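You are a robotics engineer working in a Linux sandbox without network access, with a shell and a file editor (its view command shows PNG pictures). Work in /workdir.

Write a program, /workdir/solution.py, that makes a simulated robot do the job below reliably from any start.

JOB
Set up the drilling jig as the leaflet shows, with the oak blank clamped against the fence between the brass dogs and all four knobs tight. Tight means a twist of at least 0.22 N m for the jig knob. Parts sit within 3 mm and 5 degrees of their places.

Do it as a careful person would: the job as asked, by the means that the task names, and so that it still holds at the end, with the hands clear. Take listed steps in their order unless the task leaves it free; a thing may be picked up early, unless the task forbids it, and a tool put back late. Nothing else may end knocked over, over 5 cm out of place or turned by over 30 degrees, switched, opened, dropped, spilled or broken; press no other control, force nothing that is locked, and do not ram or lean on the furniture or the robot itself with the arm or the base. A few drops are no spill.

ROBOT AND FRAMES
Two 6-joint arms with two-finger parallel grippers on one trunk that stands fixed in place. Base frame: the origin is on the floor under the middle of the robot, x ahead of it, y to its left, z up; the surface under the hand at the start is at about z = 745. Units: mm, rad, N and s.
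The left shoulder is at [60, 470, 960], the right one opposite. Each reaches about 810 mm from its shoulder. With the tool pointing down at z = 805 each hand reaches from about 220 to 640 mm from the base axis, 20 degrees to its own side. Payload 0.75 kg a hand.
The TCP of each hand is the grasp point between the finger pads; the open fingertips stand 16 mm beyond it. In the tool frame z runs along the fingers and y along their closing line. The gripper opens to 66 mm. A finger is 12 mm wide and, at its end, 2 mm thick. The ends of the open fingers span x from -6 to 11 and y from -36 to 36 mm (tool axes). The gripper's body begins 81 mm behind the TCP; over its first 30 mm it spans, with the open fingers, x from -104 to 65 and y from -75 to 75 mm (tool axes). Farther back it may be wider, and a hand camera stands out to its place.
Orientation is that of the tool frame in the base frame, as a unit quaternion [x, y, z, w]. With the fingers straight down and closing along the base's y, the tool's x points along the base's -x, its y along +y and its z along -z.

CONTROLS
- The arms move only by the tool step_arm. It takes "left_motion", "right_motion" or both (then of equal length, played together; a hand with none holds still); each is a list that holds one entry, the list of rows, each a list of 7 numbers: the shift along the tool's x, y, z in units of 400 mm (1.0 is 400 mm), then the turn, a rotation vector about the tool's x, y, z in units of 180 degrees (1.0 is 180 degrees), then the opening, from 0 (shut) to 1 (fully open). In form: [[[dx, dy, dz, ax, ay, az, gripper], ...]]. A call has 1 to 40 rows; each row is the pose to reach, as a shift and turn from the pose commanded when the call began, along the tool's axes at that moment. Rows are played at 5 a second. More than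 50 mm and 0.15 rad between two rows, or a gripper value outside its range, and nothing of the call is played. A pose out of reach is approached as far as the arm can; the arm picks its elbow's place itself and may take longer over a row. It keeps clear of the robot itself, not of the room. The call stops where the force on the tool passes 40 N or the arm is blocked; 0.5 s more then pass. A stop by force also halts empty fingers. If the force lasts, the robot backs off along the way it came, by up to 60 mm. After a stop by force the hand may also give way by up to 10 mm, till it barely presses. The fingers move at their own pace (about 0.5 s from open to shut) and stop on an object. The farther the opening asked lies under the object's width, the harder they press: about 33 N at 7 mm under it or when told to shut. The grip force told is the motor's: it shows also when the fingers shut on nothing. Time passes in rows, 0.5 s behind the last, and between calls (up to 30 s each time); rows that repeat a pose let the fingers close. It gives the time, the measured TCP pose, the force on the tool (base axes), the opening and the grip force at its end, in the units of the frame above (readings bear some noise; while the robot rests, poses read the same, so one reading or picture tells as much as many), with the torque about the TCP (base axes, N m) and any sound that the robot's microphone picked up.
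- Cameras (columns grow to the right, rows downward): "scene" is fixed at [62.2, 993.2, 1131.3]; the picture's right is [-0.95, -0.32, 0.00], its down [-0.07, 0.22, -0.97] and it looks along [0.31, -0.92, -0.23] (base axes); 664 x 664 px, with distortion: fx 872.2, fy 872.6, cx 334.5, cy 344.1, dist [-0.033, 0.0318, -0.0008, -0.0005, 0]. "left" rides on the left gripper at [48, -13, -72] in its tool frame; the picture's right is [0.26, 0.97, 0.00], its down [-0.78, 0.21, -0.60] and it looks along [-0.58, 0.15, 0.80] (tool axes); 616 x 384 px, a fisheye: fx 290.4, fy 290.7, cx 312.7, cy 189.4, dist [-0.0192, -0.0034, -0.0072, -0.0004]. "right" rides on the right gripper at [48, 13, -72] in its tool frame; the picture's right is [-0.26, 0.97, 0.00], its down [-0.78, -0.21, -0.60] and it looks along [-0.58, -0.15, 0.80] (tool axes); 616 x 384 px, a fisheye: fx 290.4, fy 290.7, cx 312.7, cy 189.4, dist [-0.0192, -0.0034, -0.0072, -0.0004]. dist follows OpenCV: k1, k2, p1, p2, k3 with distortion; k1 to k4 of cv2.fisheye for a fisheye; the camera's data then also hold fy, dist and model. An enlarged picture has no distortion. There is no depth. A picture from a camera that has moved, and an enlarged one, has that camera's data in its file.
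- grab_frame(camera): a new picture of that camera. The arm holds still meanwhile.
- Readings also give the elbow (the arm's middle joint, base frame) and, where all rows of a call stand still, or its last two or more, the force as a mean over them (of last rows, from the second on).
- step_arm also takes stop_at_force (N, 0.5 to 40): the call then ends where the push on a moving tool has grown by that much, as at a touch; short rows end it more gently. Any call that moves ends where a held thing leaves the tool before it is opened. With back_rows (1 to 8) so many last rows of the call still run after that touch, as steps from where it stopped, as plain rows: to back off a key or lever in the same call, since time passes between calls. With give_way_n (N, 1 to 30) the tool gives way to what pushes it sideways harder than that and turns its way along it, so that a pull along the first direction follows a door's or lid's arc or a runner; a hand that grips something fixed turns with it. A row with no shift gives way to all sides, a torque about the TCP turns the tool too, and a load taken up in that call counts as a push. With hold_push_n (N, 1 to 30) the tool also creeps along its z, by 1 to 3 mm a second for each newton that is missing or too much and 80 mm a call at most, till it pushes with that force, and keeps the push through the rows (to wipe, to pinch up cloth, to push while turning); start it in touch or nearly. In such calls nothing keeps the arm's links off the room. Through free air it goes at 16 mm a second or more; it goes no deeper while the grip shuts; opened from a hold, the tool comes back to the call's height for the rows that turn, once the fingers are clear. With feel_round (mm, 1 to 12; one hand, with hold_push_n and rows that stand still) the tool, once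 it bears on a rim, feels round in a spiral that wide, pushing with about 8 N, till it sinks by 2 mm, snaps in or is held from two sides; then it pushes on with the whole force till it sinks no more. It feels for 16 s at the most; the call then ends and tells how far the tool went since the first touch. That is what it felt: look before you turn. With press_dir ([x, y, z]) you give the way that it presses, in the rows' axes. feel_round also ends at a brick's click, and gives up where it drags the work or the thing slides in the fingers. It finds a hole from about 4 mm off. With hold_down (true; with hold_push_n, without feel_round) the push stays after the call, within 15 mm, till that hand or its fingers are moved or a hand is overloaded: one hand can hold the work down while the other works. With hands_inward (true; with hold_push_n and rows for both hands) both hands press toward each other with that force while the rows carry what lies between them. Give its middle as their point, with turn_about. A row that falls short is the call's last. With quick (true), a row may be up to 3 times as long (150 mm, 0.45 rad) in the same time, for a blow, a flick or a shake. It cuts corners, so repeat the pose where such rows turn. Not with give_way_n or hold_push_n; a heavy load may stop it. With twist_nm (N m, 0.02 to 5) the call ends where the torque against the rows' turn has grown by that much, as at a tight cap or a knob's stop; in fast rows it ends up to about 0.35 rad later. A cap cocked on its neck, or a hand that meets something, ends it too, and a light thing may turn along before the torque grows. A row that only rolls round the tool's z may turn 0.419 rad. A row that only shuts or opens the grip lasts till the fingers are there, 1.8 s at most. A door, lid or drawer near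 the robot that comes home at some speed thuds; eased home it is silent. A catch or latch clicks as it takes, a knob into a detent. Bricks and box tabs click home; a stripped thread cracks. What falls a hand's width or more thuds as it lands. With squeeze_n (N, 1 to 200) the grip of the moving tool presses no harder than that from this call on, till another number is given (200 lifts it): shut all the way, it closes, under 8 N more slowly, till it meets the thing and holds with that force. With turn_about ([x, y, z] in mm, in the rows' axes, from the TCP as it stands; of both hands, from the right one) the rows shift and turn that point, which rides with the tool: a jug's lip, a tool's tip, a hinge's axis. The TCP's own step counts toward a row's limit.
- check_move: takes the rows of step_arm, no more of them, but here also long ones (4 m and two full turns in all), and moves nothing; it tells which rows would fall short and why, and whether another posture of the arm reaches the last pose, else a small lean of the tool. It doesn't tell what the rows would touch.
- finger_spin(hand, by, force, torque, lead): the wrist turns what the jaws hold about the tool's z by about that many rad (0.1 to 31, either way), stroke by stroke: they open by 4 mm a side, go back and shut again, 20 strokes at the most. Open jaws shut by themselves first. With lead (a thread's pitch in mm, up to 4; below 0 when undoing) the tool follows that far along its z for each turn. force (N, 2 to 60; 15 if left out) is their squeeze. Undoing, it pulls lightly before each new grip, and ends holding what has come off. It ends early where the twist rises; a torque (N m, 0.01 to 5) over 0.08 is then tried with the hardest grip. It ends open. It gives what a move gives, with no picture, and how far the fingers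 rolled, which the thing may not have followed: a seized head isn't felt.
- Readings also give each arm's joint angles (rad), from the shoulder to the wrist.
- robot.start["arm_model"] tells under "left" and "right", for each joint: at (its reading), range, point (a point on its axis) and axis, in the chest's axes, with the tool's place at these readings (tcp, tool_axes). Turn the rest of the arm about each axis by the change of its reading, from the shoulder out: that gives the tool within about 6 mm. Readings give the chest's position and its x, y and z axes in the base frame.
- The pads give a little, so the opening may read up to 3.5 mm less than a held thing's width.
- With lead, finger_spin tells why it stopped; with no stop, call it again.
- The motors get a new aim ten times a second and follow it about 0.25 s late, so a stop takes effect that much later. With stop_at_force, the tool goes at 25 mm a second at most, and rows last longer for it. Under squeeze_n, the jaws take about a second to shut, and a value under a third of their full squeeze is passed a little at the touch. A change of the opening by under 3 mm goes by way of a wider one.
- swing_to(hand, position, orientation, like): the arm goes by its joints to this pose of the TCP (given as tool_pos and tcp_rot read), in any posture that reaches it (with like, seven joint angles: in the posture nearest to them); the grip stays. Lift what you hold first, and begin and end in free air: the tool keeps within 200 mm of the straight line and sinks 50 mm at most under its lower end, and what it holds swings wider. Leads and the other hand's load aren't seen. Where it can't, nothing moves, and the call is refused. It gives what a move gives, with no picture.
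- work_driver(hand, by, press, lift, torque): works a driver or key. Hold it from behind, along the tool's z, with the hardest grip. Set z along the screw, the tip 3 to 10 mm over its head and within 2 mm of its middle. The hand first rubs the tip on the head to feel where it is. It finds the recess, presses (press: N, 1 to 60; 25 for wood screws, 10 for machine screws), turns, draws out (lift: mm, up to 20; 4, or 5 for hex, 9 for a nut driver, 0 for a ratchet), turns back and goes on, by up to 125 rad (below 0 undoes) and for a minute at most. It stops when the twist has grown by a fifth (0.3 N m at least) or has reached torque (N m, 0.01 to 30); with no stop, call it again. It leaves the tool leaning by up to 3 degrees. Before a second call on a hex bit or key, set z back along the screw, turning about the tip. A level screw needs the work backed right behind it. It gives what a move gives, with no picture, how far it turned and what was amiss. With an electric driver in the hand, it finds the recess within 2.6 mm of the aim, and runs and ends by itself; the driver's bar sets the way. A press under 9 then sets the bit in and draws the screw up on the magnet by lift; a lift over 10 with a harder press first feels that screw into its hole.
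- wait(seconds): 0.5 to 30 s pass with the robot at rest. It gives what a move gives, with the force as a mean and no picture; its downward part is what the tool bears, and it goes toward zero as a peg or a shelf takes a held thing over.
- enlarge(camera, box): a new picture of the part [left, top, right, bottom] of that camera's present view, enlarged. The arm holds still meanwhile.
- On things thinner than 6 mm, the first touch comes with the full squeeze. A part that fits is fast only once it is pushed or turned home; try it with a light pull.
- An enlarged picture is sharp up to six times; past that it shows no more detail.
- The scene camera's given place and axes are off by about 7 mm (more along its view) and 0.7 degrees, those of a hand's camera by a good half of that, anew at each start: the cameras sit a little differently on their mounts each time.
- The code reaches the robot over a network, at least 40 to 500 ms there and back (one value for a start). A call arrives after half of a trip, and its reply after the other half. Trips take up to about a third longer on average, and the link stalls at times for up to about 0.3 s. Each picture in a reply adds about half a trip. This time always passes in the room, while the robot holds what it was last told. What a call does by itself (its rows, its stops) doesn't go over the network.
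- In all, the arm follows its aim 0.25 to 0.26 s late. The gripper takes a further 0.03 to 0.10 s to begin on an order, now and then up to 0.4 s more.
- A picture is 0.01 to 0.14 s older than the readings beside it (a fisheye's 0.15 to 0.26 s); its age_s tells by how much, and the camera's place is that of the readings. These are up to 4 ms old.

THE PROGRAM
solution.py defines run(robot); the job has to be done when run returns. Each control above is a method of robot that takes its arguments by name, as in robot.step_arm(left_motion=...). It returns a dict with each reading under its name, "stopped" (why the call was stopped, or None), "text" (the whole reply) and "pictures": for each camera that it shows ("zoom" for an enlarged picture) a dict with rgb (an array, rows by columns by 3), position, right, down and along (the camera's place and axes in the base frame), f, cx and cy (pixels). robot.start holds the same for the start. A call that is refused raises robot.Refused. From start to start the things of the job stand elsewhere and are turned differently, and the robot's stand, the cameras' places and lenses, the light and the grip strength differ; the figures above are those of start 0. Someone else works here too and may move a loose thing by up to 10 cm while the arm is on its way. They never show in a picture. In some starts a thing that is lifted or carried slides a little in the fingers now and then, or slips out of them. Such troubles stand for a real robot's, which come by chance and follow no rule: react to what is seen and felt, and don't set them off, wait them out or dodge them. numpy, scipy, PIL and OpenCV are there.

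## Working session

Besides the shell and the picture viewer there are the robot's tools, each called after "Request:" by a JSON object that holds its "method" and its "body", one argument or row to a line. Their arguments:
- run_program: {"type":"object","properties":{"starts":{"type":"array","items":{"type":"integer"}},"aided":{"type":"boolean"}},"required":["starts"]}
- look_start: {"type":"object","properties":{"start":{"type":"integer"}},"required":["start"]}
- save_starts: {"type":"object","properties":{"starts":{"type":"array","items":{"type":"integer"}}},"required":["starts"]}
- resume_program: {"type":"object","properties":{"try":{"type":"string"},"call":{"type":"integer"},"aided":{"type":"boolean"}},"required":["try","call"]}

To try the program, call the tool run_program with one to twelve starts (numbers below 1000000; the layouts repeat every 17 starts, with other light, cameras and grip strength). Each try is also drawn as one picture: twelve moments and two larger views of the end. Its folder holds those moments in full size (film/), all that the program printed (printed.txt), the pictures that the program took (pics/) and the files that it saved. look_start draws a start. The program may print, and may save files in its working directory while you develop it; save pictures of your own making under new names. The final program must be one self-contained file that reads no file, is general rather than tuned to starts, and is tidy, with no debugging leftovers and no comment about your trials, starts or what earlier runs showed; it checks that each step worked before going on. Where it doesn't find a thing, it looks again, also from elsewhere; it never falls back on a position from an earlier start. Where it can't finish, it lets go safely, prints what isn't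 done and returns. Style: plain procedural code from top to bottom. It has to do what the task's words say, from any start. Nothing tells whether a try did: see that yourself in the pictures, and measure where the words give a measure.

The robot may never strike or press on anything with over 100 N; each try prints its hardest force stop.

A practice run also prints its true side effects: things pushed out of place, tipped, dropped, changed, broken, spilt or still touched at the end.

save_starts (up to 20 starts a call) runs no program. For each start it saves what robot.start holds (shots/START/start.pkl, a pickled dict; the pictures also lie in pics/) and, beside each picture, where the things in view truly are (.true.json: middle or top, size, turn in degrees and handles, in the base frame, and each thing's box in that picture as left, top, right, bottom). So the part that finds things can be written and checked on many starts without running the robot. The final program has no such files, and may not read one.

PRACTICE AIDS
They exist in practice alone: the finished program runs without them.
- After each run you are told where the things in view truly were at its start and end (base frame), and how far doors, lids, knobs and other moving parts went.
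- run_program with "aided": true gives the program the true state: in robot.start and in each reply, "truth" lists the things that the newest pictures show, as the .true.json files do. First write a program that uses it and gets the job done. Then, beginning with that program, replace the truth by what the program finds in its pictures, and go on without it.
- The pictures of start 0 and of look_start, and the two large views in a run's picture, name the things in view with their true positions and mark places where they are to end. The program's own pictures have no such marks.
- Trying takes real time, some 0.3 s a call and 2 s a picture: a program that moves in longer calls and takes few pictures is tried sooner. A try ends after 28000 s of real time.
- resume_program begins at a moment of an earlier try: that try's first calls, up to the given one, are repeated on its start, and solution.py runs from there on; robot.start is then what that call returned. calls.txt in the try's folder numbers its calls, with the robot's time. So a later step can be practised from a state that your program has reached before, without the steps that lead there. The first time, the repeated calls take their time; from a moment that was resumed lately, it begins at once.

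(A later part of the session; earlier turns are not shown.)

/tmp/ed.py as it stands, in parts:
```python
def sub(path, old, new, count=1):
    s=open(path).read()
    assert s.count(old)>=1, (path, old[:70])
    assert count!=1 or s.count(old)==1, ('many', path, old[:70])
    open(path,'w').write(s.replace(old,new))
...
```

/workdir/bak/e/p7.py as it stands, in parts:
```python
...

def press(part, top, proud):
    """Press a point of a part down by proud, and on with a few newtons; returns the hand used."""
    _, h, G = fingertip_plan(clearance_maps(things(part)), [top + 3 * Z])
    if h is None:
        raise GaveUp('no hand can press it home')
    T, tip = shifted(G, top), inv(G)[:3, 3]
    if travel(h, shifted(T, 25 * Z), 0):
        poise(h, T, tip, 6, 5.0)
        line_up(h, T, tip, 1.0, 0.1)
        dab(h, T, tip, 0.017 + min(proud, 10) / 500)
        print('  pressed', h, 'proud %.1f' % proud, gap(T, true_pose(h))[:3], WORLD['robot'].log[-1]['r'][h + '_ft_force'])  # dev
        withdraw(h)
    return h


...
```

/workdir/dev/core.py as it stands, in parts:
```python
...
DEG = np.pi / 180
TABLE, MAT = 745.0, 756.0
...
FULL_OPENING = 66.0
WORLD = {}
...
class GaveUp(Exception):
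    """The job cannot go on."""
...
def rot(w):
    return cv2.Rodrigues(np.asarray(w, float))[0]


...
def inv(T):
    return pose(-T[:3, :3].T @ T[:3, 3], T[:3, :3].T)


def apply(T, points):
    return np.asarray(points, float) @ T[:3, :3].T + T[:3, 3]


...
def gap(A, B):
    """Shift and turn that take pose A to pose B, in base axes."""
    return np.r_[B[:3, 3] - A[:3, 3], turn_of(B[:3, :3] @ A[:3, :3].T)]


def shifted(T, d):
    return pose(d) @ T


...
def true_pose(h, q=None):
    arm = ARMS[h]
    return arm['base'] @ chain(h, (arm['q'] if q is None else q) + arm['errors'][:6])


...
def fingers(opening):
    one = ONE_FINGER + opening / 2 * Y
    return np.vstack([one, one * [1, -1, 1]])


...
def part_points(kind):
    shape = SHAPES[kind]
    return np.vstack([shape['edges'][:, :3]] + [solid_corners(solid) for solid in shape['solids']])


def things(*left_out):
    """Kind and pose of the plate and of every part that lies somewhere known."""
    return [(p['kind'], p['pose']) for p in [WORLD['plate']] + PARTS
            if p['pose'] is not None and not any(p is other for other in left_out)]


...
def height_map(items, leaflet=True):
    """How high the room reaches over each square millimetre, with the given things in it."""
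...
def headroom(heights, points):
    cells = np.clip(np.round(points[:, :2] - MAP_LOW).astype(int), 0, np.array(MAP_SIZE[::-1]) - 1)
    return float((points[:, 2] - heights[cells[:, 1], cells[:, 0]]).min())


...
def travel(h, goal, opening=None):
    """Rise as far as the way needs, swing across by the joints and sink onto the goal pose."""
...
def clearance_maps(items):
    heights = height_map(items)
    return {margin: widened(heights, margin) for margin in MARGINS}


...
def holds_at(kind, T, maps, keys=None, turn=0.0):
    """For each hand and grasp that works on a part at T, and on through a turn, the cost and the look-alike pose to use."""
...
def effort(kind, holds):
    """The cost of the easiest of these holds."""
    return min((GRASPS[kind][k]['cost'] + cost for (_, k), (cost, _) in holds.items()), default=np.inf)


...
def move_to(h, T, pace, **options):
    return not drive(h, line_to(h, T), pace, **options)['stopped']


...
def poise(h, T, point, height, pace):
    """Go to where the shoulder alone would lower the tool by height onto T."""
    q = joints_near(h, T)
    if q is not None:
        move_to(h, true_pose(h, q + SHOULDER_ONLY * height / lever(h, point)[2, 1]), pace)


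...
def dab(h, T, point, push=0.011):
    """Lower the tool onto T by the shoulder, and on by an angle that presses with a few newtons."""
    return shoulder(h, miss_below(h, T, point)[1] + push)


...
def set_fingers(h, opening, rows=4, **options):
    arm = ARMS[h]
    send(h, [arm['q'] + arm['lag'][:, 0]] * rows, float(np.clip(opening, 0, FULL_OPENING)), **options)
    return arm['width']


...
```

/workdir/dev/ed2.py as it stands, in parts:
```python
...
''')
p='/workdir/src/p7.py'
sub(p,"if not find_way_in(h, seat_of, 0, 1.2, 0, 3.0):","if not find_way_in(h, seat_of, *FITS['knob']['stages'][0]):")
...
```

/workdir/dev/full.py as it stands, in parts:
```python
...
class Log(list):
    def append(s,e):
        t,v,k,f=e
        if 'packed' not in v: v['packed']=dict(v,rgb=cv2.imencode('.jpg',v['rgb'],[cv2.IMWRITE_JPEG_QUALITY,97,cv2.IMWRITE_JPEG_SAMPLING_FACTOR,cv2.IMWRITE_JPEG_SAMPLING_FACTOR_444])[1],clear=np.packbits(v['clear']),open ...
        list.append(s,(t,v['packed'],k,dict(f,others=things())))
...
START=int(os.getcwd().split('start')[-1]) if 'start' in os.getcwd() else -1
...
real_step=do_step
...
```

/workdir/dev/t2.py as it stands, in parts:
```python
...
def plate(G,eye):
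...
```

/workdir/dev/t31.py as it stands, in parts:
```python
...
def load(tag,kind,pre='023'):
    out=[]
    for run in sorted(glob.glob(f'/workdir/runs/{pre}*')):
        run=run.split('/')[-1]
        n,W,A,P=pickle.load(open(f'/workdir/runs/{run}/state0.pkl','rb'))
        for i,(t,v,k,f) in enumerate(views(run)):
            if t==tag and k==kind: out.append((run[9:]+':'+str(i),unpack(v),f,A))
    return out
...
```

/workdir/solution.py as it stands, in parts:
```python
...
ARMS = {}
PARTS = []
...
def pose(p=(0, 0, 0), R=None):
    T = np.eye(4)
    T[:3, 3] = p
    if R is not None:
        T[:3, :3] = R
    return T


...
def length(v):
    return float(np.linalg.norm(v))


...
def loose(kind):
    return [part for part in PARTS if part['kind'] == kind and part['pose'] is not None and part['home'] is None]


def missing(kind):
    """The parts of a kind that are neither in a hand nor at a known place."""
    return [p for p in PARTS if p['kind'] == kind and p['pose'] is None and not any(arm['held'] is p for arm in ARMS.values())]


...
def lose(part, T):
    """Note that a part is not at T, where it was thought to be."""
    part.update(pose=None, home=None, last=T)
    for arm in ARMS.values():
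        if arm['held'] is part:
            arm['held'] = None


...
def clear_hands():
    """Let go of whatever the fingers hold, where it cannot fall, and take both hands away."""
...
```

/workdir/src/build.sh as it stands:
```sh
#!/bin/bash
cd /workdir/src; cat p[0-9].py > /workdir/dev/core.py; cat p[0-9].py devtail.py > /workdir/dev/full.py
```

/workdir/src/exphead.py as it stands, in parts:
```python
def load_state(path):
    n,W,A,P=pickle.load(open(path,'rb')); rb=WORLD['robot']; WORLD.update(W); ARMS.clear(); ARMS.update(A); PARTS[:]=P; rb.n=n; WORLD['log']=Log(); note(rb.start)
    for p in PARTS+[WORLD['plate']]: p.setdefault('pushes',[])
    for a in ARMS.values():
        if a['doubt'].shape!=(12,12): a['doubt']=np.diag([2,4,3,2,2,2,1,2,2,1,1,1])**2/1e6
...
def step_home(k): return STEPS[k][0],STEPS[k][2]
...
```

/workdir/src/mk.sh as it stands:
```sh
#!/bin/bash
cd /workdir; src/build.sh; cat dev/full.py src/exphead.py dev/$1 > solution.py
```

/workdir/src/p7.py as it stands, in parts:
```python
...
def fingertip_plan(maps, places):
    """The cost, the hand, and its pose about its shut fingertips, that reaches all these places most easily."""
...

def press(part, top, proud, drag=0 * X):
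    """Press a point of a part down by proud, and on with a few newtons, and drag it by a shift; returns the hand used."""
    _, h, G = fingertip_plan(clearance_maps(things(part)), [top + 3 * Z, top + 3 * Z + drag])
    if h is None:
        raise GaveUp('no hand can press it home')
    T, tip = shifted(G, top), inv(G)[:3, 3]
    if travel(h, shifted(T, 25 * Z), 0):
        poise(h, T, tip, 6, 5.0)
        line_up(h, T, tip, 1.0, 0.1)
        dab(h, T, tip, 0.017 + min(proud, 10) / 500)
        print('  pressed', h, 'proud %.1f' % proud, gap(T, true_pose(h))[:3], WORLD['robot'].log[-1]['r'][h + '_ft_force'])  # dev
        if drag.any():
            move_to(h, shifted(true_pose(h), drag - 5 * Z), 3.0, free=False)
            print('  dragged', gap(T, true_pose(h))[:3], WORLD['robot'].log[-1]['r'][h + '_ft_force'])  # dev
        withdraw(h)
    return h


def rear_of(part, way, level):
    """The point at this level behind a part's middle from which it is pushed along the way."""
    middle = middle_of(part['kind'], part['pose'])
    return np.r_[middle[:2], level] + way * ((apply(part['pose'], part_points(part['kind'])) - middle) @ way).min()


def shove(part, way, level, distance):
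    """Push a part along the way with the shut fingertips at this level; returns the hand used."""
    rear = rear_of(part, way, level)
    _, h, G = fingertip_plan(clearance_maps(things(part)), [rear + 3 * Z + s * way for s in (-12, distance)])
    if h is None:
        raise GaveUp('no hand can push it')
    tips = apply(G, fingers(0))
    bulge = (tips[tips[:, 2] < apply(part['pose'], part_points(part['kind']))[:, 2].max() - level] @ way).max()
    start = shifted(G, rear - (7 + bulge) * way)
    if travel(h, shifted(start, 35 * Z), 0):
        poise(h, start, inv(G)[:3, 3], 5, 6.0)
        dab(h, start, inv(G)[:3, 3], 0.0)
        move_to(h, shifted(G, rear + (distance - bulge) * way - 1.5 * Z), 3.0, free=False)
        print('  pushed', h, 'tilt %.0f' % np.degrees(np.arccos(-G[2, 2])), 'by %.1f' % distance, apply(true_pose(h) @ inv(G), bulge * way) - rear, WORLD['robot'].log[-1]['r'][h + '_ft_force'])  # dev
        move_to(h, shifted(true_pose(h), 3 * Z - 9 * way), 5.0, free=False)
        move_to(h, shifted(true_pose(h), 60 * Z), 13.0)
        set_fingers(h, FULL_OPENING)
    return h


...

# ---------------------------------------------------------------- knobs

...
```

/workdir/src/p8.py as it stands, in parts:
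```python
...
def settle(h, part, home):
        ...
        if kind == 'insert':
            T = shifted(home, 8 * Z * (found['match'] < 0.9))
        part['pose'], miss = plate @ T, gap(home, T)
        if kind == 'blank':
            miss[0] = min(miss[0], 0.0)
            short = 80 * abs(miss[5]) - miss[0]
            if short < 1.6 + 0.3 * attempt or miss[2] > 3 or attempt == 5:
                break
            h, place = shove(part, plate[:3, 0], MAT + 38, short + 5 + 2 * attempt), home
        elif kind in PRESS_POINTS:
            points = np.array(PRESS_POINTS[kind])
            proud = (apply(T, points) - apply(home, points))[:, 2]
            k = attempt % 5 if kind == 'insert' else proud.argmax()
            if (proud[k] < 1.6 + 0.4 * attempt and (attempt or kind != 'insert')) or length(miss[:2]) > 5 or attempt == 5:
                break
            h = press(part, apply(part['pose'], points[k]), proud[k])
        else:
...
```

```bash
cd /workdir; cat > dev/e6.py <<'E'
CASES={77:(1,143,[322,-170],[431,-144,885]),70:(3,195,[360,-332],[432,-294,866]),78:(13,856,[408,-380],[510.6,-114.3,822.5]),72:(4,263,[375,199],[482,114,874])}
def body(rb):
    k,n,at,last=CASES[START]; run=f'/workdir/runs/032_start{START}/'
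    load_state(run+f'state{k}.pkl'); rb.n=n; L=pickle.load(open(run+'calls.pkl','rb'))
    e=[e for e in L if e['n']==n+1][0]
    for h,a in ARMS.items():
        a['command']=e['before'][h]; a['opening']=0.0 if a['width']<3 else 66.0; a['parked']=False
    rb.log.append([e for e in L if e['n']==n][0])
    kind,home=step_home(k); part=min(loose(kind),key=lambda p:length(p['pose'][:2,3]-at))
    part['failed'].append(('right',0)); lose(part,pose(last)); rb.limit=n+260
    if START in (70,78,72):
        for p in loose(kind): PARTS.remove(p); PARTS.append(dict(p,kind='strip')) if False else None
    try: real_step(kind,home); print('DONE')
    except Budget: print('BUDGET')
    except Exception: traceback.print_exc(file=__import__('sys').stdout)
    rb.limit=9999; clear_hands()
E
src/mk.sh e6.py; python -c "import ast;ast.parse(open('solution.py').read())"
```

```text
(no output)
```

Request:
{"method": "resume_program", "body": {
  "try": "032_start77",
  "call": 143,
  "aided": true
}}

```text
start 77: the program ran to its end; ended at 664 s after 153 calls; force stops 0; side effects: none; picture: runs/035_start77/film.png
truly, at the start (base frame, mm): drilling jig plate middle [470.0, -170.0, 796.0], turned -90.0 degrees; square insert middle [481.0, 61.0, 765.0], turned -110.0 degrees; cherry fence middle [320.0, -170.0, 774.0], turned -90.0 degrees; oak blank middle [535.0, -450.0, 765.0], turned -90.0 degrees; brass dog middle [535.0, 40.0, 776.0], turned -90.0 degrees; blue heel post middle [277.0, -11.0, 778.0], turned -139.0 degrees; red clamp arm middle [454.0, -548.0, 763.0], turned -179.0 degrees; brass dog middle [535.0, 100.0, 776.0], turned -90.0 degrees; blue heel post middle [482.0, 2.0, 778.0], turned -18.0 degrees; red clamp arm middle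 [404.0, -430.0, 763.0], turned 0.0 degrees; wide washer middle [358.0, 40.0, 765.0], turned -90.0 degrees; wide washer middle [358.0, -380.0, 765.0], turned -90.0 degrees; wide washer middle [302.0, 40.0, 765.0], turned -90.0 degrees; wide washer middle [302.0, -380.0, 765.0], turned -90.0 degrees; jig knob middle [333.0, 120.0, 767.0], turned 160.0 degrees; jig knob middle [344.0, -435.0, 767.0], turned 102.0 degrees
truly, at the end (base frame, mm): drilling jig plate middle [470.0, -170.0, 796.0], turned -90.0 degrees; square insert middle [499.0, -170.0, 777.0], turned -180.0 degrees; cherry fence middle [540.0, -170.0, 804.0], turned -90.0 degrees; oak blank middle [535.0, -450.0, 765.0], turned -90.0 degrees; brass dog middle [535.0, 40.0, 776.0], turned -90.0 degrees; blue heel post middle [277.0, -11.0, 778.0], turned -139.0 degrees; red clamp arm middle [454.0, -548.0, 763.0], turned -179.0 degrees; brass dog middle [535.0, 100.0, 776.0], turned -90.0 degrees; blue heel post middle [482.0, 2.0, 778.0], turned -18.0 degrees; red clamp arm middle [404.0, -430.0, 763.0], turned 0.0 degrees; wide washer middle [358.0, 40.0, 765.0], turned -90.0 degrees; wide washer middle [358.0, -380.0, 765.0], turned -90.0 degrees; wide washer middle [302.0, 40.0, 765.0], turned -90.0 degrees; wide washer middle [302.0, -380.0, 765.0], turned -90.0 degrees; jig knob middle [333.0, 120.0, 767.0], turned 160.0 degrees; jig knob middle [344.0, -435.0, 767.0], turned 101.0 degrees
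DONE
fails [] calls 296 real 292
```

```bash
cd /workdir; cat runs/035_start77/out.txt | cut -c1-220
```

```text
  found fence [ 330.  -150.7  769.6] tilt 90 score 0.79
LOOKED fence True last [ 431. -144.  885.] calls 5 10s truth [([345.0, -151.0, 770.0], 90)]
nudge fence 7.823487335658425 [-1.  0.  0.] None 20
  pressed right proud 0.0 [-1.   0.9 -0.6] [-1.6, -3.5, 9.0]
  dragged [-18.6   1.3  -0.4] [4.6, 4.2, -0.5]
  found fence [ 331.4 -148.8  769. ] tilt 86 score 0.72
LOOKED fence True last [ 310.  -150.6  769.6] calls 4 8s truth [([345.0, -151.0, 770.0], 90)]
nudge fence 10.097697751513014 [-1.  0.  0.] None 20
  pressed right proud 0.0 [-1.5 -0.6 -2. ] [-2.8, -3.3, 9.8]
  dragged [-15.2  -1.2  -2.2] [5.3, 1.6, 2.1]
  found fence [ 330.  -151.1  769.8] tilt 89 score 0.80
LOOKED fence True last [ 311.4 -148.6  769. ] calls 4 8s truth [([344.0, -151.0, 770.0], 90)]
nudge fence 11.844108489585755 [-1.  0.  0.] None 20
  pressed right proud 0.0 [-1.1  0.5 -0.8] [-5.1, -4.4, 11.7]
  dragged [-15.7  -0.1  -0.7] [4.6, 2.8, 0.0]
  found fence [ 330.7 -136.5  769.1] tilt 85 score 0.71
LOOKED fence True last [ 310.  -151.   769.8] calls 4 7s truth [([344.0, -151.0, 770.0], 90)]
nudge fence 14.145977665045283 [-1.  0.  0.] None 20
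  pressed right proud 0.0 [ 0.   0.8 -2.6] [-4.3, -4.3, 9.6]
  dragged [-11.8  -0.3  -2.5] [4.5, 2.4, 2.5]
  found fence [ 330.2 -151.   769.2] tilt 86 score 0.66
LOOKED fence True last [ 310.7 -136.3  769.1] calls 4 8s truth [([344.0, -151.0, 770.0], 90)]
nudge fence 16.099258618808072 [-1.  0.  0.] None 20
  pressed right proud 0.0 [-1.  -0.9 -2.5] [-3.5, -4.2, 9.1]
  dragged [-13.6  -0.9  -2.5] [4.8, 2.1, 3.8]
  found fence [ 330.4 -130.5  769.2] tilt 85 score 0.70
LOOKED fence True last [ 310.2 -150.8  769.2] calls 4 8s truth [([344.0, -150.0, 770.0], 90)]
nudge fence 18.121776108644475 [-1.  0.  0.] None 20
  pressed right proud 0.0 [-0.6  0.6 -2.9] [-1.0, -1.0, 8.4]
  dragged [-14.8  -0.6  -2.7] [5.0, 2.5, 2.4]
  found fence [ 329.5 -150.6  769.7] tilt 89 score 0.68
LOOKED fence True last [ 310.4 -130.4  769.2] calls 4 8s truth [([344.0, -150.0, 770.0], 90)]
nudge fence 19.72878385296898 [-0. -1.  0.] 760.4965179398914 20
  pushed right tilt 0 by 20.0 [ -4.7 -13.4  -0.2] [3.4, 8.9, 0.6]
  found fence [ 327.8 -163.6  769.7] tilt 90 score 0.88
LOOKED fence True last [ 329.4 -170.6  769.7] calls 4 9s truth [([343.0, -163.0, 770.0], 90)]
nudge fence 19.70617159444002 [0. 1. 0.] 760.3932029992014 20
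  pushed right tilt 0 by 20.0 [ 5.3 14.1  1.6] [-2.6, -7.0, 6.6]
  found fence [ 327.1 -153.1  769.5] tilt 90 score 0.85
LOOKED fence True last [ 327.8 -143.6  769.7] calls 4 8s truth [([342.0, -152.0, 770.0], 90)]
nudge fence 19.79757191709975 [-1. -0.  0.] None 20
  pressed right proud 0.0 [0.6 1.1 0.3] [-1.8, -1.4, 10.1]
  dragged [-13.3  -0.8   0.4] [5.5, 2.7, 1.8]
  found fence [ 328.  -154.1  770.1] tilt 86 score 0.89
LOOKED fence True last [ 307.1 -153.3  769.5] calls 4 8s truth [([342.0, -153.0, 770.0], 90)]
== fence [70.  0. 30.] right cost 11.1 staged call 246 560.1
pick fence right tilt 5 [ 328.  -154.1  770.1] [-0.3  1.3 -1. ] match 0.99 seen 0.66 fill 1.00
  miss [ 0.2  0.5 -0.5] [ 0.6  1.  -0.6] width 35.6
  grip [ 0.5  0.3 -0.3  0.3  0.6  0.1] match 0.92 good 49
  set down [ 340.8 -140.7  763.8] [-2.5  3.6  0.4  0.1  0.4  0.7]
== fence [70.  0. 30.] right cost 1.1  call 262 598.6
pick fence right tilt 0 [ 338.3 -137.1  756. ] [-2.2 -0.4 -0.5] match 0.98 seen 0.63 fill 1.00
  miss [0.5 1.  0. ] [0.3 1.  0. ] width 27.6
  grip [ 0.8  0.2 -0.3 -0.9  0.   0. ] match 0.97 good 76
  plate [-0.1  0.3 -0.1 -0.  -0.1 -0. ] match 1.00 good 95 [0.2 0.2 0.3]
  dab 0 aim [0. 0. 0.] poised [-0.1 -0.4 -0.2  0.2  0. ] landed [-0.2 -1.6 -3.7 -0.6  0.4  0.1] F -0.6
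    stirred [-0.1 -1.5 -9.3 -0.8  0.6  0. ] F 0.1
  sink [-0.1 -1.3 31.9 -0.2 -0.3  0.1] F [8.9, 6.3, -2.1]
  sink [ 0.3 -1.1 25.9  0.1 -0.5  0.2] F [1.7, 0.5, 0.3]
  sink [ 0.5 -1.  18.5 -0.1 -0.3  0.1] F [-5.7, -3.3, -0.7]
  sink [ 0.4 -0.9 11.  -0.2 -0.3 -0. ] F [-3.2, -2.5, 0.9]
  sink [ 0.4 -0.1  3.4 -0.  -0.2 -0. ] F [0.6, 0.2, 0.2]
  sink [ 0.3  0.1  0.5  0.1 -0.1  0.1] F [-0.4, -0.2, 1.0]
  grip [-0.8 -0.1  0.3  0.2  0.1  0.1] match 0.96 good 64
  ends [0.4 0.4]
  plate [ 0.1 -0.1 -0.1  0.  -0.  -0.1] match 0.97 good 142 [0.1 0.1 0.1]
  home [-0.1  0.  -0.4  0.3  0.2  0.1] match 1.00 good 81 fill 1.00
  overview [ 0.2  0.4 -0.4  0.1 -0.1  0.1] match 1.00 good 181
  fence [ 0.1 -0.   0.  -0.  -0.  -0.1] match 0.99
DONE
fails [] calls 296 real 292
```

Request:
{"method": "resume_program", "body": {
  "try": "032_start70",
  "call": 195,
  "aided": true
}}

```text
start 70: the program ran to its end; ended at 381 s after 29 calls; force stops 0; side effects: none; picture: runs/036_start70/film.png
truly, at the start (base frame, mm): drilling jig plate middle [470.0, -120.0, 796.0], turned -90.0 degrees; square insert middle [463.0, 84.0, 765.0], turned -178.0 degrees; cherry fence middle [320.0, -120.0, 774.0], turned -90.0 degrees; oak blank middle [535.0, -400.0, 765.0], turned -90.0 degrees; brass dog middle [535.0, 73.0, 776.0], turned 150.0 degrees; blue heel post middle [575.0, 135.0, 778.0], turned 145.0 degrees; red clamp arm middle [460.0, -380.0, 763.0], turned 0.0 degrees; brass dog middle [515.0, 161.0, 776.0], turned -80.0 degrees; blue heel post middle [353.0, 303.0, 767.0], turned -13.0 degrees; red clamp arm middle [404.0, -380.0, 763.0], turned 0.0 degrees; wide washer middle [358.0, 90.0, 765.0], turned -90.0 degrees; wide washer middle [358.0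, -330.0, 765.0], turned -90.0 degrees; wide washer middle [302.0, 90.0, 765.0], turned -90.0 degrees; wide washer middle [302.0, -330.0, 765.0], turned -90.0 degrees; jig knob middle [315.0, 160.0, 767.0], turned -90.0 degrees; jig knob middle [307.0, -382.0, 767.0], turned -39.0 degrees
truly, at the end (base frame, mm): drilling jig plate middle [470.0, -120.0, 796.0], turned -90.0 degrees; square insert middle [499.0, -120.0, 777.0], turned 180.0 degrees; cherry fence middle [540.0, -119.0, 804.0], turned -90.0 degrees; oak blank middle [535.0, -400.0, 765.0], turned -90.0 degrees; brass dog middle [535.0, 73.0, 776.0], turned 150.0 degrees; blue heel post middle [575.0, 135.0, 778.0], turned 145.0 degrees; red clamp arm middle [460.0, -380.0, 763.0], turned 0.0 degrees; brass dog middle [515.0, 161.0, 776.0], turned -80.0 degrees; blue heel post middle [353.0, 303.0, 767.0], turned -13.0 degrees; red clamp arm middle [404.0, -380.0, 763.0], turned 0.0 degrees; wide washer middle [541.0, 0.0, 823.0], turned -69.0 degrees; wide washer middle [379.0, -326.0, 763.0], turned -111.0 degrees; wide washer middle [302.0, 90.0, 765.0], turned -90.0 degrees; wide washer middle [540.0, -240.0, 823.0], turned -83.0 degrees; jig knob middle [315.0, 160.0, 767.0], turned -90.0 degrees; jig knob middle [307.0, -382.0, 767.0], turned -39.0 degrees
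DONE
fails [] calls 224 real 40
```

```bash
cd /workdir; cat runs/036_start70/out.txt | cut -c1-220
```

```text
  found washer [ 301.2 -335.4  756. ] tilt 0 score 0.94
LOOKED washer True last [ 432. -294.  866.] calls 5 9s truth [([379.0, -326.0, 763.0], 36), ([302.0, 90.0, 765.0], 0), ([302.0, -330.0, 765.0], 0)]
== washer [  70. -120.   66.] right cost 10.1  call 200 339.9
pick washer right tilt 1 [ 301.2 -335.4  756. ] [5.5 3.8 0.9] match 0.88 seen 0.52 fill 0.98
  miss [0.5 0.3 2.4] [ 1.  -1.5  3.7] width 20.3
  regrip? 0.57 20 -> 0.78 28 [-2.1 -0.4  4.  -0.3  1.9  0. ]
  grip [ 1.8  0.5 -5.7 -0.4 -1.5  0. ] match 0.78 good 28
  plate [-0.7  0.   0.3  0.  -0.  -0.2] match 0.96 good 240 [0.1 0.1 0.1]
  dab 0 aim [0. 0. 0.] poised [ 0.1 -0.3 -0.4 -0.2  0. ] landed [ 0.4 -0.6 -4.9 -0.5 -0.1 -0.1] F 1.8
  sink [ 1.3  0.4  1.8 -0.1 -0.3 -0.1] F [-0.1, 0.9, 9.1]
  plate [ 0.1 -0.   0.5  0.  -0.  -0. ] match 0.94 good 168 [0.1 0.1 0.2]
  home [ 0.5 -0.1 -1.3 -0.3  0.5 -0. ] match 0.92 good 35 fill 1.00
DONE
fails [] calls 224 real 40
```

```bash
cd /workdir; python - <<'E'
import re
s=open('dev/e6.py').read()
s=s.replace("""    if START in (70,78,72):
        for p in loose(kind): PARTS.remove(p); PARTS.append(dict(p,kind='strip')) if False else None
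""","""    global next_plan, nudge
    real_next,real_nudge=next_plan,nudge
    next_plan=lambda kind,parts,home: real_next(kind,[p for p in parts if p is part],home)
    nudge=lambda p: p is part and real_nudge(p)
""")
open('dev/e6.py','w').write(s)
E
src/mk.sh e6.py; python -c "import ast;ast.parse(open('solution.py').read())"
```

```text
(no output)
```

Request:
{"method": "resume_program", "body": {
  "try": "032_start70",
  "call": 195,
  "aided": true
}}

```text
start 70: the program ran to its end; ended at 474 s after 72 calls; force stops 0; side effects: none; picture: runs/037_start70/film.png
truly, at the start (base frame, mm): drilling jig plate middle [470.0, -120.0, 796.0], turned -90.0 degrees; square insert middle [463.0, 84.0, 765.0], turned -178.0 degrees; cherry fence middle [320.0, -120.0, 774.0], turned -90.0 degrees; oak blank middle [535.0, -400.0, 765.0], turned -90.0 degrees; brass dog middle [535.0, 73.0, 776.0], turned 150.0 degrees; blue heel post middle [575.0, 135.0, 778.0], turned 145.0 degrees; red clamp arm middle [460.0, -380.0, 763.0], turned 0.0 degrees; brass dog middle [515.0, 161.0, 776.0], turned -80.0 degrees; blue heel post middle [353.0, 303.0, 767.0], turned -13.0 degrees; red clamp arm middle [404.0, -380.0, 763.0], turned 0.0 degrees; wide washer middle [358.0, 90.0, 765.0], turned -90.0 degrees; wide washer middle [358.0, -330.0, 765.0], turned -90.0 degrees; wide washer middle [302.0, 90.0, 765.0], turned -90.0 degrees; wide washer middle [302.0, -330.0, 765.0], turned -90.0 degrees; jig knob middle [315.0, 160.0, 767.0], turned -90.0 degrees; jig knob middle [307.0, -382.0, 767.0], turned -39.0 degrees
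truly, at the end (base frame, mm): drilling jig plate middle [470.0, -120.0, 796.0], turned -90.0 degrees; square insert middle [499.0, -120.0, 777.0], turned 180.0 degrees; cherry fence middle [540.0, -119.0, 804.0], turned -90.0 degrees; oak blank middle [535.0, -400.0, 765.0], turned -90.0 degrees; brass dog middle [535.0, 73.0, 776.0], turned 150.0 degrees; blue heel post middle [575.0, 135.0, 778.0], turned 145.0 degrees; red clamp arm middle [460.0, -380.0, 763.0], turned 0.0 degrees; brass dog middle [515.0, 161.0, 776.0], turned -80.0 degrees; blue heel post middle [353.0, 303.0, 767.0], turned -13.0 degrees; red clamp arm middle [408.0, -378.0, 763.0], turned -6.0 degrees; wide washer middle [541.0, 0.0, 823.0], turned -69.0 degrees; wide washer middle [541.0, -240.0, 823.0], turned 142.0 degrees; wide washer middle [302.0, 90.0, 765.0], turned -90.0 degrees; wide washer middle [302.0, -330.0, 765.0], turned -90.0 degrees; jig knob middle [315.0, 160.0, 767.0], turned -90.0 degrees; jig knob middle [307.0, -382.0, 767.0], turned -39.0 degrees
DONE
fails [] calls 267 real 133
```

```bash
cd /workdir; cat runs/037_start70/out.txt | cut -c1-220
```

```text
  found washer [ 380.2 -329.   762.6] tilt 39 score 0.81
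LOOKED washer True last [ 432. -294.  866.] calls 5 8s truth [([379.0, -326.0, 763.0], 36)]
== washer [  70. -120.   66.] right cost 8.8  call 200 339.9
pick washer right tilt 18 [ 380.2 -329.   762.6] [ 0.8  0.5 -0.1] match 0.61 seen 1.00 fill 0.15
  found washer [ 380.4 -328.8  762.4] tilt 38 score 0.63
LOOKED washer True last [ 380.2 -329.   762.6] calls 4 12s truth [([379.0, -326.0, 763.0], 36)]
== washer [  70. -120.   66.] right cost 13.1  call 206 350.8
pick washer right tilt 27 [ 380.4 -328.8  762.4] [ 1.  -0.  -0.6] match 0.61 seen 1.00 fill 0.25
  miss [-0.6 -1.2  0.7] [-1.4  1.3  2.4] width 0.0
  found washer [ 381.4 -329.3  761.8] tilt 38 score 0.61
LOOKED washer True last [ 381.4 -328.8  761.9] calls 4 12s truth [([380.0, -326.0, 763.0], 35)]
== washer [  70. -120.   66.] right cost 14.6  call 220 378.6
pick washer right tilt 27 [ 381.4 -329.3  761.8] [ 1.2 -0.1 -0.2] match 0.69 seen 0.95 fill 0.39
  miss [ 0.1 -0.6  1.1] [-7.9  4.7 -2.7] width 1.6
  found washer [400.8 105.5 756. ] tilt 0 score 0.68
LOOKED washer True last [392.5 109.1 762.5] calls 5 12s truth [([394.0, 107.0, 757.0], 180)]
== washer [  70. -120.   66.] right cost 8.7  call 238 420.5
pick washer right tilt 29 [400.8 105.5 756. ] [ 0.2 -0.2 -0.6] match 0.89 seen 1.00 fill 0.96
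  miss [0.5 0.2 1.5] [-0.8 -0.4  1.5] width 21.0
  grip [ 0.6  0.7  0.  -0.2 -0.1  0.1] match 0.92 good 45
  plate [-0.3  0.3  0.   0.1 -0.1 -0.1] match 0.91 good 225 [0.1 0.1 0.2]
  dab 0 aim [0. 0. 0.] poised [-0.6  0.5  0.2  0.6  0.2] landed [-1.  -0.6 -6.2 -0.   1.   0.3] F 0.7
  sink [ 0.6 -0.8 -1.3  0.1 -0.2  0.1] F [1.5, 0.5, 2.2]
  plate [-0.1  0.1 -0.1  0.1 -0.  -0. ] match 0.98 good 229 [0.1 0.1 0.2]
  home [ 0.3 -0.5  0.2 -0.2  0.7 -0. ] match 0.90 good 38 fill 1.00
DONE
fails [] calls 267 real 133
```

Request:
{"method": "resume_program", "body": {
  "try": "032_start78",
  "call": 856,
  "aided": true
}}

```text
start 78: the program ran to its end; ended at 1816 s after 66 calls; force stops 0; side effects: none; picture: runs/038_start78/film.png
truly, at the start (base frame, mm): drilling jig plate middle [520.0, -170.0, 796.0], turned -90.0 degrees; square insert middle [500.0, 50.0, 765.0], turned -90.0 degrees; cherry fence middle [370.0, -170.0, 774.0], turned -90.0 degrees; oak blank middle [576.0, -466.0, 765.0], turned 174.0 degrees; brass dog middle [585.0, 40.0, 776.0], turned -90.0 degrees; blue heel post middle [309.0, -110.0, 778.0], turned -130.0 degrees; red clamp arm middle [485.0, -538.0, 763.0], turned 81.0 degrees; brass dog middle [585.0, 100.0, 776.0], turned -90.0 degrees; blue heel post middle [547.0, 12.0, 778.0], turned 166.0 degrees; red clamp arm middle [573.0, -360.0, 763.0], turned 94.0 degrees; wide washer middle [408.0, 40.0, 765.0], turned -90.0 degrees; wide washer middle [408.0, -380.0, 765.0], turned -90.0 degrees; wide washer middle [352.0, 40.0, 765.0], turned -90.0 degrees; wide washer middle [352.0, -380.0, 765.0], turned -90.0 degrees; jig knob middle [349.0, 104.0, 767.0], turned 48.0 degrees; jig knob middle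 [345.0, -455.0, 767.0], turned -97.0 degrees
truly, at the end (base frame, mm): drilling jig plate middle [520.0, -170.0, 796.0], turned -90.0 degrees; square insert middle [549.0, -170.0, 777.0], turned -179.0 degrees; cherry fence middle [591.0, -171.0, 804.0], turned 90.0 degrees; oak blank middle [552.0, -169.0, 795.0], turned -90.0 degrees; brass dog middle [550.0, -261.0, 788.0], turned -163.0 degrees; red clamp arm middle [498.0, -115.0, 811.0], turned -90.0 degrees; red clamp arm middle [498.0, -225.0, 811.0], turned -90.0 degrees; wide washer middle [591.0, -51.0, 823.0], turned -80.0 degrees; wide washer middle [590.0, -291.0, 823.0], turned -95.0 degrees; jig knob middle [590.0, -51.0, 843.0], turned 20.0 degrees; jig knob middle [590.0, -291.0, 843.0], turned -115.0 degrees; jig knob middle [385.0, 182.0, 767.0], turned -90.0 degrees; jig knob middle [385.0, -522.0, 767.0], turned -90.0 degrees; drilling jig kit board middle [470.0, -170.0, 754.0], turned -90.0 degrees; spring clamp arm middle [547.0, 777.0, 870.0], turned to -0.0 degrees (shut 0.0, open 34.0)
truly, parts that move: spring clamp arm turns from 0 (shut) to 34 (open) degrees: -0 at the start, -0 to -0 on the way, -0 at the end
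<run_path>.GaveUp: it is not to be seen, or no hand can take it to its place
fails [] calls 922 real 412
```

```bash
cd /workdir; cat runs/038_start78/out.txt | cut -c1-220
```

```text
  found washer [ 505.7 -110.5  828.3] tilt 88 score 0.41
  found washer [576.3 -30.2 786. ] tilt 0 score 0.39
  found washer [ 505.6 -110.2  828.3] tilt 89 score 0.79
  found washer [ 463.  -223.9  818. ] tilt 0 score 0.37
LOOKED washer True last [ 510.6 -114.3  822.5] calls 13 54s truth [([539.0, -16.0, 767.0], 76), ([494.0, -112.0, 829.0], 90), ([590.0, -291.0, 823.0], 0)]
  found washer [682.4 -73.5 785. ] tilt 17 score 0.51
  found washer [429.1  40.5 766.2] tilt 60 score 0.44
  found washer [405.4 230.2 756.2] tilt 67 score 0.44
LOOKED washer False last False calls 51 345s truth [([539.0, -16.0, 767.0], 76), ([494.0, -112.0, 829.0], 90), ([590.0, -291.0, 823.0], 0)]
Traceback (most recent call last):
  File "solution.py", line 2473, in body
    try: real_step(kind,home); print('DONE')
         ~~~~~~~~~^^^^^^^^^^^
  File "solution.py", line 2308, in do_step
    part = part or install(kind, home)
                   ~~~~~~~^^^^^^^^^^^^
  File "solution.py", line 2268, in install
    raise GaveUp('it is not to be seen, or no hand can take it to its place')
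<run_path>.GaveUp: it is not to be seen, or no hand can take it to its place
fails [] calls 922 real 412
```

```bash
cd /workdir; python - <<'E'
s=open('dev/e6.py').read()
s=s.replace("""    part['failed'].append""","""    for p in missing(kind): PARTS[:]=[q for q in PARTS if q is not p]
    part['failed'].append""")
s=s.replace("rb.limit=n+260","rb.limit=n+150")
open('dev/e6.py','w').write(s)
E
src/mk.sh e6.py; python -c "import ast;ast.parse(open('solution.py').read())"
```

```text
(no output)
```

Request:
{"method": "resume_program", "body": {
  "try": "032_start78",
  "call": 856,
  "aided": true
}}

```text
start 78: the program ran to its end; ended at 1701 s after 42 calls; force stops 0; side effects: none; picture: runs/039_start78/film.png
truly, at the start (base frame, mm): drilling jig plate middle [520.0, -170.0, 796.0], turned -90.0 degrees; square insert middle [500.0, 50.0, 765.0], turned -90.0 degrees; cherry fence middle [370.0, -170.0, 774.0], turned -90.0 degrees; oak blank middle [576.0, -466.0, 765.0], turned 174.0 degrees; brass dog middle [585.0, 40.0, 776.0], turned -90.0 degrees; blue heel post middle [309.0, -110.0, 778.0], turned -130.0 degrees; red clamp arm middle [485.0, -538.0, 763.0], turned 81.0 degrees; brass dog middle [585.0, 100.0, 776.0], turned -90.0 degrees; blue heel post middle [547.0, 12.0, 778.0], turned 166.0 degrees; red clamp arm middle [573.0, -360.0, 763.0], turned 94.0 degrees; wide washer middle [408.0, 40.0, 765.0], turned -90.0 degrees; wide washer middle [408.0, -380.0, 765.0], turned -90.0 degrees; wide washer middle [352.0, 40.0, 765.0], turned -90.0 degrees; wide washer middle [352.0, -380.0, 765.0], turned -90.0 degrees; jig knob middle [349.0, 104.0, 767.0], turned 48.0 degrees; jig knob middle [345.0, -455.0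, 767.0], turned -97.0 degrees
truly, at the end (base frame, mm): drilling jig plate middle [520.0, -170.0, 796.0], turned -90.0 degrees; square insert middle [549.0, -170.0, 777.0], turned -179.0 degrees; cherry fence middle [591.0, -171.0, 804.0], turned 90.0 degrees; oak blank middle [552.0, -169.0, 795.0], turned -90.0 degrees; brass dog middle [550.0, -261.0, 788.0], turned -163.0 degrees; red clamp arm middle [498.0, -116.0, 811.0], turned -92.0 degrees; brass dog middle [551.0, -80.0, 788.0], turned -161.0 degrees; red clamp arm middle [498.0, -225.0, 811.0], turned -90.0 degrees; wide washer middle [591.0, -51.0, 823.0], turned -81.0 degrees; wide washer middle [590.0, -291.0, 823.0], turned -95.0 degrees; jig knob middle [591.0, -51.0, 843.0], turned 20.0 degrees; jig knob middle [590.0, -291.0, 843.0], turned -115.0 degrees; jig knob middle [385.0, 182.0, 767.0], turned -90.0 degrees; jig knob middle [385.0, -522.0, 767.0], turned -90.0 degrees; drilling jig kit board middle [470.0, -170.0, 754.0], turned -90.0 degrees; spring clamp arm middle [547.0, 777.0, 870.0], turned to -0.0 degrees (shut 0.0, open 34.0)
truly, parts that move: spring clamp arm turns from 0 (shut) to 34 (open) degrees: -0 at the start, -0 to -0 on the way, -0 at the end
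DONE
fails [] calls 898 real 92
```

```bash
cd /workdir; cat runs/039_start78/out.txt | cut -c1-220
```

```text
  found washer [576.2 -30.3 786. ] tilt 0 score 0.40
  found washer [ 505.5 -110.3  828.6] tilt 89 score 0.75
LOOKED washer True last [ 510.6 -114.3  822.5] calls 13 43s truth [([539.0, -16.0, 767.0], 76), ([494.0, -112.0, 829.0], 90), ([590.0, -291.0, 823.0], 0)]
== washer [-22.  55.  62.] right cost 7.3  call 869 1626.3
pick washer right tilt 46 [ 505.5 -110.3  828.6] [-1.   2.2  0.3] match 0.91 seen 0.82 fill 0.00
  miss [0.7 0.7 1.4] [0.6 2.  2.3] width 22.2
  grip [-1.3 -0.8 -1.3  0.2  0.6  0.2] match 0.88 good 28
  plate [-0.9  0.5  0.8 -0.1 -0.2 -0.1] match 0.88 good 113 [0.1 0.1 0.1]
  dab 0 aim [0. 0. 0.] poised [-0.8  0.3 -0.2 -0.1 -0.1] landed [-1.1  0.9 -1.9 -0.2 -0.   0.1] F 4.1
    stirred [-0.4  1.1 -5.9 -0.5 -0.4  0.2] F 0.2
  sink [-0.1  1.4 -0.5  0.1  0.   0.1] F [1.7, 1.5, 2.1]
  plate [-0.2 -0.   0.7 -0.1 -0.1  0. ] match 0.95 good 123 [0.1 0.1 0.1]
  home [-0.  -0.2 -2.2  0.2  0.2 -0. ] match 0.97 good 33 fill 1.00
DONE
fails [] calls 898 real 92
```

```bash
cd /workdir; cat dev/ed.py; cat > dev/f11.py <<'E'
from ed import *
sub('p7.py','''def press(part, top, proud, drag=0 * X):
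    """Press a point of a part down by proud, and on with a few newtons, and drag it by a shift; returns the hand used."""
    _, h, G = fingertip_plan(clearance_maps(things(part)), [top + 3 * Z, top + 3 * Z + drag])
''','''def press(part, top, proud):
    """Press a point of a part down by proud, and on with a few newtons; returns the hand used."""
    _, h, G = fingertip_plan(clearance_maps(things(part)), [top + 3 * Z])
''')
sub('p7.py','''        if drag.any():
            move_to(h, shifted(true_pose(h), drag - 5 * Z), 3.0, free=False)
            print('  dragged', gap(T, true_pose(h))[:3], WORLD['robot'].log[-1]['r'][h + '_ft_force'])  # dev
''','')
s=open('/workdir/src/p7.py').read()
a=s.index('def shove('); b=s.index('# ---------------------------------------------------------------- knobs')
s=s[:a]+'''def shove(part, rear, way, distance):
    """Push a point of a part along the way with the shut fingertips; returns the hand used."""
    _, h, G = fingertip_plan(clearance_maps(things(part)), [rear + 3 * Z + s * way for s in (-12, distance)])
    if h is None:
        raise GaveUp('no hand can push it')
    tips = apply(G, fingers(0))
    bulge = (tips[tips[:, 2] < apply(part['pose'], part_points(part['kind']))[:, 2].max() - rear[2]] @ way).max()
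    start = shifted(G, rear - (7 + bulge) * way)
    if travel(h, shifted(start, 35 * Z), 0):
        poise(h, start, inv(G)[:3, 3], 5, 6.0)
        dab(h, start, inv(G)[:3, 3], 0.0)
        move_to(h, shifted(G, rear + (distance - bulge) * way - 1.5 * Z), 3.0, free=False)
        print('  pushed', h, 'tilt %.0f' % np.degrees(np.arccos(-G[2, 2])), 'by %.1f' % distance, apply(true_pose(h) @ inv(G), bulge * way) - rear, WORLD['robot'].log[-1]['r'][h + '_ft_force'])  # dev
        move_to(h, shifted(true_pose(h), 3 * Z - 9 * way), 5.0, free=False)
        move_to(h, shifted(true_pose(h), 60 * Z), 13.0)
        set_fingers(h, FULL_OPENING)
    return h


def nudge(part):
    """Push a part that is hard to grasp to where there is more room; says whether that was possible.
    A bar that lies along something is drawn off it by a slanting push on its end."""
    kind, maps, options = part['kind'], clearance_maps(things(part)), [(np.inf, 0 * X, 0 * X, 0)]
    points = apply(part['pose'], part_points(kind))
    overlap = min(0, headroom(height_map(things(part)), points))
    long_axis = part['pose'][:3, 2 if kind in ('dog', 'post') and abs(part['pose'][2, 2]) < 0.5 else 0]
    pushes = [(turn, 0) for turn in range(0, 360, 30)]
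    if np.ptp(points[:, :2], axis=0).max() > 50:
        pushes = pushes[::3] + list(product((0, 180), (-30, 30)))
    for (turn, slant), distance in product(pushes, (20, 35)):
        side, way = (rot((np.arctan2(long_axis[1], long_axis[0]) + angle * DEG) * Z) @ X for angle in (turn, turn + slant))
        rear = rear_of(part, side, 0.0)
        ground = -headroom(maps[6], np.array([rear - 12 * way, rear - 5 * way]))
        rear[2] = min(max(ground + 2, points[:, 2].min() + 5), points[:, 2].max() - 3)
        if rear[2] > ground - 2 and all(headroom(maps[1], points + s * way) > overlap - 3.5 for s in range(5, distance + 6, 5)):
            cost = effort(kind, holds_at(kind, shifted(part['pose'], distance * way), maps))
            cost = min(cost, 16 + 3 * (headroom(maps[10], points + distance * way) < -3.5))
            cost += distance / 30 + abs(slant) / 15 + 2 * sum(way @ earlier > 0.9 for earlier in part['pushes'])
            options.append((cost + fingertip_plan(maps, [rear + 3 * Z + s * way for s in (-12, distance)])[0], rear, way, distance))
    cost, rear, way, distance = min(options, key=lambda option: option[0])
    part['pushes'].append(way)
    print('nudge', kind, cost, rear, way, distance)  # dev
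    if cost == np.inf:
        return False
    shove(part, rear, way, distance)
    lose(part, shifted(part['pose'], distance * way))
    return True


'''+s[b:]
open('/workdir/src/p7.py','w').write(s)
sub('p8.py',"h, place = shove(part, plate[:3, 0], MAT + 38, short + 5 + 2 * attempt), home","h, place = shove(part, rear_of(part, plate[:3, 0], MAT + 38), plate[:3, 0], short + 5 + 2 * attempt), home")
E
cd dev; python f11.py; cd ..; diff <(sed -n '/^def shove/,/^# ---.*knobs/p' bak/e/p7.py) <(sed -n '/^def shove/,/^# ---.*knobs/p' src/p7.py); src/mk.sh e6.py; grep -c nudge runs/03[01]*/out.txt | tr '\n' ' '
```

```text
def sub(path, old, new, count=1):
    s=open(path).read()
    assert s.count(old)>=1, (path, old[:70])
    assert count!=1 or s.count(old)==1, ('many', path, old[:70])
    open(path,'w').write(s.replace(old,new))
def between(path, start, end, new):
    s=open(path).read(); a=s.index(start); b=s.index(end,a+1) if end else len(s)
    open(path,'w').write(s[:a]+new+s[b:])
20a21,26
> def top_of(part):
>     """The point of a part's upper side that lies over its middle."""
>     middle = middle_of(part['kind'], part['pose'])
>     return np.r_[middle[:2], -headroom(height_map([(part['kind'], part['pose'])], False), middle[None] * [1, 1, 0])]
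> 
> 
22c28,29
<     """Push a part that is hard to grasp to where there is more room; says whether that was possible."""
---
>     """Push a part that is hard to grasp to where there is more room, or drag it there by its top if no
>     finger gets behind it; says whether that was possible."""
24,25c31,32
<     points = apply(part['pose'], part_points(kind))
<     bottom, top, overlap = points[:, 2].min(), points[:, 2].max(), min(0, headroom(height_map(things(part)), points))
---
>     points, top = apply(part['pose'], part_points(kind)), top_of(part)
>     overlap = min(0, headroom(height_map(things(part)), points))
31,32c38,39
<         level = min(max(ground + 2, bottom + 5), top - 3)
<         if level > ground - 2 and all(headroom(maps[1], points + s * way) > overlap - 3.5 for s in range(5, distance + 6, 5)):
---
>         level = min(max(ground + 2, points[:, 2].min() + 5), points[:, 2].max() - 3)
>         if all(headroom(maps[1], points + s * way) > overlap - 3.5 for s in range(5, distance + 6, 5)):
36c43,45
<             options.append((cost + fingertip_plan(maps, [rear + (level + 3) * Z + s * way for s in (-12, distance)])[0], way, level, distance))
---
>             options.append((cost + 4 + fingertip_plan(maps, [top + 3 * Z + s * way for s in (0, distance)])[0], way, None, distance))
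>             if level > ground - 2:
>                 options.append((cost + fingertip_plan(maps, [rear + (level + 3) * Z + s * way for s in (-12, distance)])[0], way, level, distance))
40c49,53
<     if cost < np.inf:
---
>     if cost == np.inf:
>         return False
>     if level is None:
>         press(part, top, 0.0, distance * way)
>     else:
42,43c55,56
<         lose(part, shifted(part['pose'], distance * way))
<     return cost < np.inf
---
>     lose(part, shifted(part['pose'], distance * way))
>     return True
runs/030_start46/out.txt:0 runs/030_start47/out.txt:0 runs/030_start48/out.txt:3 runs/030_start49/out.txt:4 runs/030_start50/out.txt:0 runs/030_start51/out.txt:0 runs/030_start52/out.txt:4 runs/030_start53/out.txt:0 runs/030_start54/out.txt:2 runs/030_start55/out.txt:1 runs/030_start56/out.txt:0 runs/030_start57/out.txt:0 runs/031_start58/out.txt:0 runs/031_start59/out.txt:0 runs/031_start60/out.txt:0 runs/031_start61/out.txt:0 runs/031_start62/out.txt:0 runs/031_start63/out.txt:1 runs/031_start64/out.txt:0 runs/031_start65/out.txt:0 runs/031_start66/out.txt:0 runs/031_start67/out.txt:0 runs/031_start68/out.txt:1 runs/031_start69/out.txt:0 Traceback (most recent call last):
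  File "/workdir/dev/f11.py", line 2, in <module>
    sub('p7.py','''def press(part, top, proud, drag=0 * X):
    ~~~^^^^^^^^^^^^^^^^^^^^^^^^^^^^^^^^^^^^^^^^^^^^^^^^^^^^
        """Press a point of a part down by proud, and on with a few newtons, and drag it by a shift; returns the hand used."""
        ^^^^^^^^^^^^^^^^^^^^^^^^^^^^^^^^^^^^^^^^^^^^^^^^^^^^^^^^^^^^^^^^^^^^^^^^^^^^^^^^^^^^^^^^^^^^^^^^^^^^^^^^^^^^^^^^^^^^^^
    ...<3 lines>...
        _, h, G = fingertip_plan(clearance_maps(things(part)), [top + 3 * Z])
        ^^^^^^^^^^^^^^^^^^^^^^^^^^^^^^^^^^^^^^^^^^^^^^^^^^^^^^^^^^^^^^^^^^^^^
    ''')
    ^^^^
  File "/workdir/dev/ed.py", line 2, in sub
    s=open(path).read()
      ~~~~^^^^^^
FileNotFoundError: [Errno 2] No such file or directory: 'p7.py'
```

Request:
{"method": "resume_program", "body": {
  "try": "032_start77",
  "call": 143,
  "aided": true
}}

```text
start 77: the program ran to its end; ended at 688 s after 156 calls; force stops 0; side effects: none; picture: runs/040_start77/film.png
truly, at the start (base frame, mm): drilling jig plate middle [470.0, -170.0, 796.0], turned -90.0 degrees; square insert middle [481.0, 61.0, 765.0], turned -110.0 degrees; cherry fence middle [320.0, -170.0, 774.0], turned -90.0 degrees; oak blank middle [535.0, -450.0, 765.0], turned -90.0 degrees; brass dog middle [535.0, 40.0, 776.0], turned -90.0 degrees; blue heel post middle [277.0, -11.0, 778.0], turned -139.0 degrees; red clamp arm middle [454.0, -548.0, 763.0], turned -179.0 degrees; brass dog middle [535.0, 100.0, 776.0], turned -90.0 degrees; blue heel post middle [482.0, 2.0, 778.0], turned -18.0 degrees; red clamp arm middle [404.0, -430.0, 763.0], turned 0.0 degrees; wide washer middle [358.0, 40.0, 765.0], turned -90.0 degrees; wide washer middle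 [358.0, -380.0, 765.0], turned -90.0 degrees; wide washer middle [302.0, 40.0, 765.0], turned -90.0 degrees; wide washer middle [302.0, -380.0, 765.0], turned -90.0 degrees; jig knob middle [333.0, 120.0, 767.0], turned 160.0 degrees; jig knob middle [344.0, -435.0, 767.0], turned 102.0 degrees
truly, at the end (base frame, mm): drilling jig plate middle [470.0, -170.0, 796.0], turned -90.0 degrees; square insert middle [499.0, -170.0, 777.0], turned -180.0 degrees; cherry fence middle [343.0, -133.0, 770.0], turned -90.0 degrees; oak blank middle [535.0, -450.0, 765.0], turned -90.0 degrees; brass dog middle [535.0, 40.0, 776.0], turned -90.0 degrees; blue heel post middle [277.0, -11.0, 778.0], turned -139.0 degrees; red clamp arm middle [454.0, -548.0, 763.0], turned -179.0 degrees; brass dog middle [535.0, 100.0, 776.0], turned -90.0 degrees; blue heel post middle [482.0, 2.0, 778.0], turned -18.0 degrees; red clamp arm middle [404.0, -430.0, 763.0], turned 0.0 degrees; wide washer middle [362.0, 34.0, 765.0], turned -67.0 degrees; wide washer middle [358.0, -380.0, 765.0], turned -90.0 degrees; wide washer middle [302.0, 40.0, 765.0], turned -90.0 degrees; wide washer middle [302.0, -380.0, 765.0], turned -90.0 degrees; jig knob middle [333.0, 120.0, 767.0], turned 160.0 degrees; jig knob middle [344.0, -435.0, 767.0], turned 101.0 degrees
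BUDGET
fails [] calls 299 real 293
```

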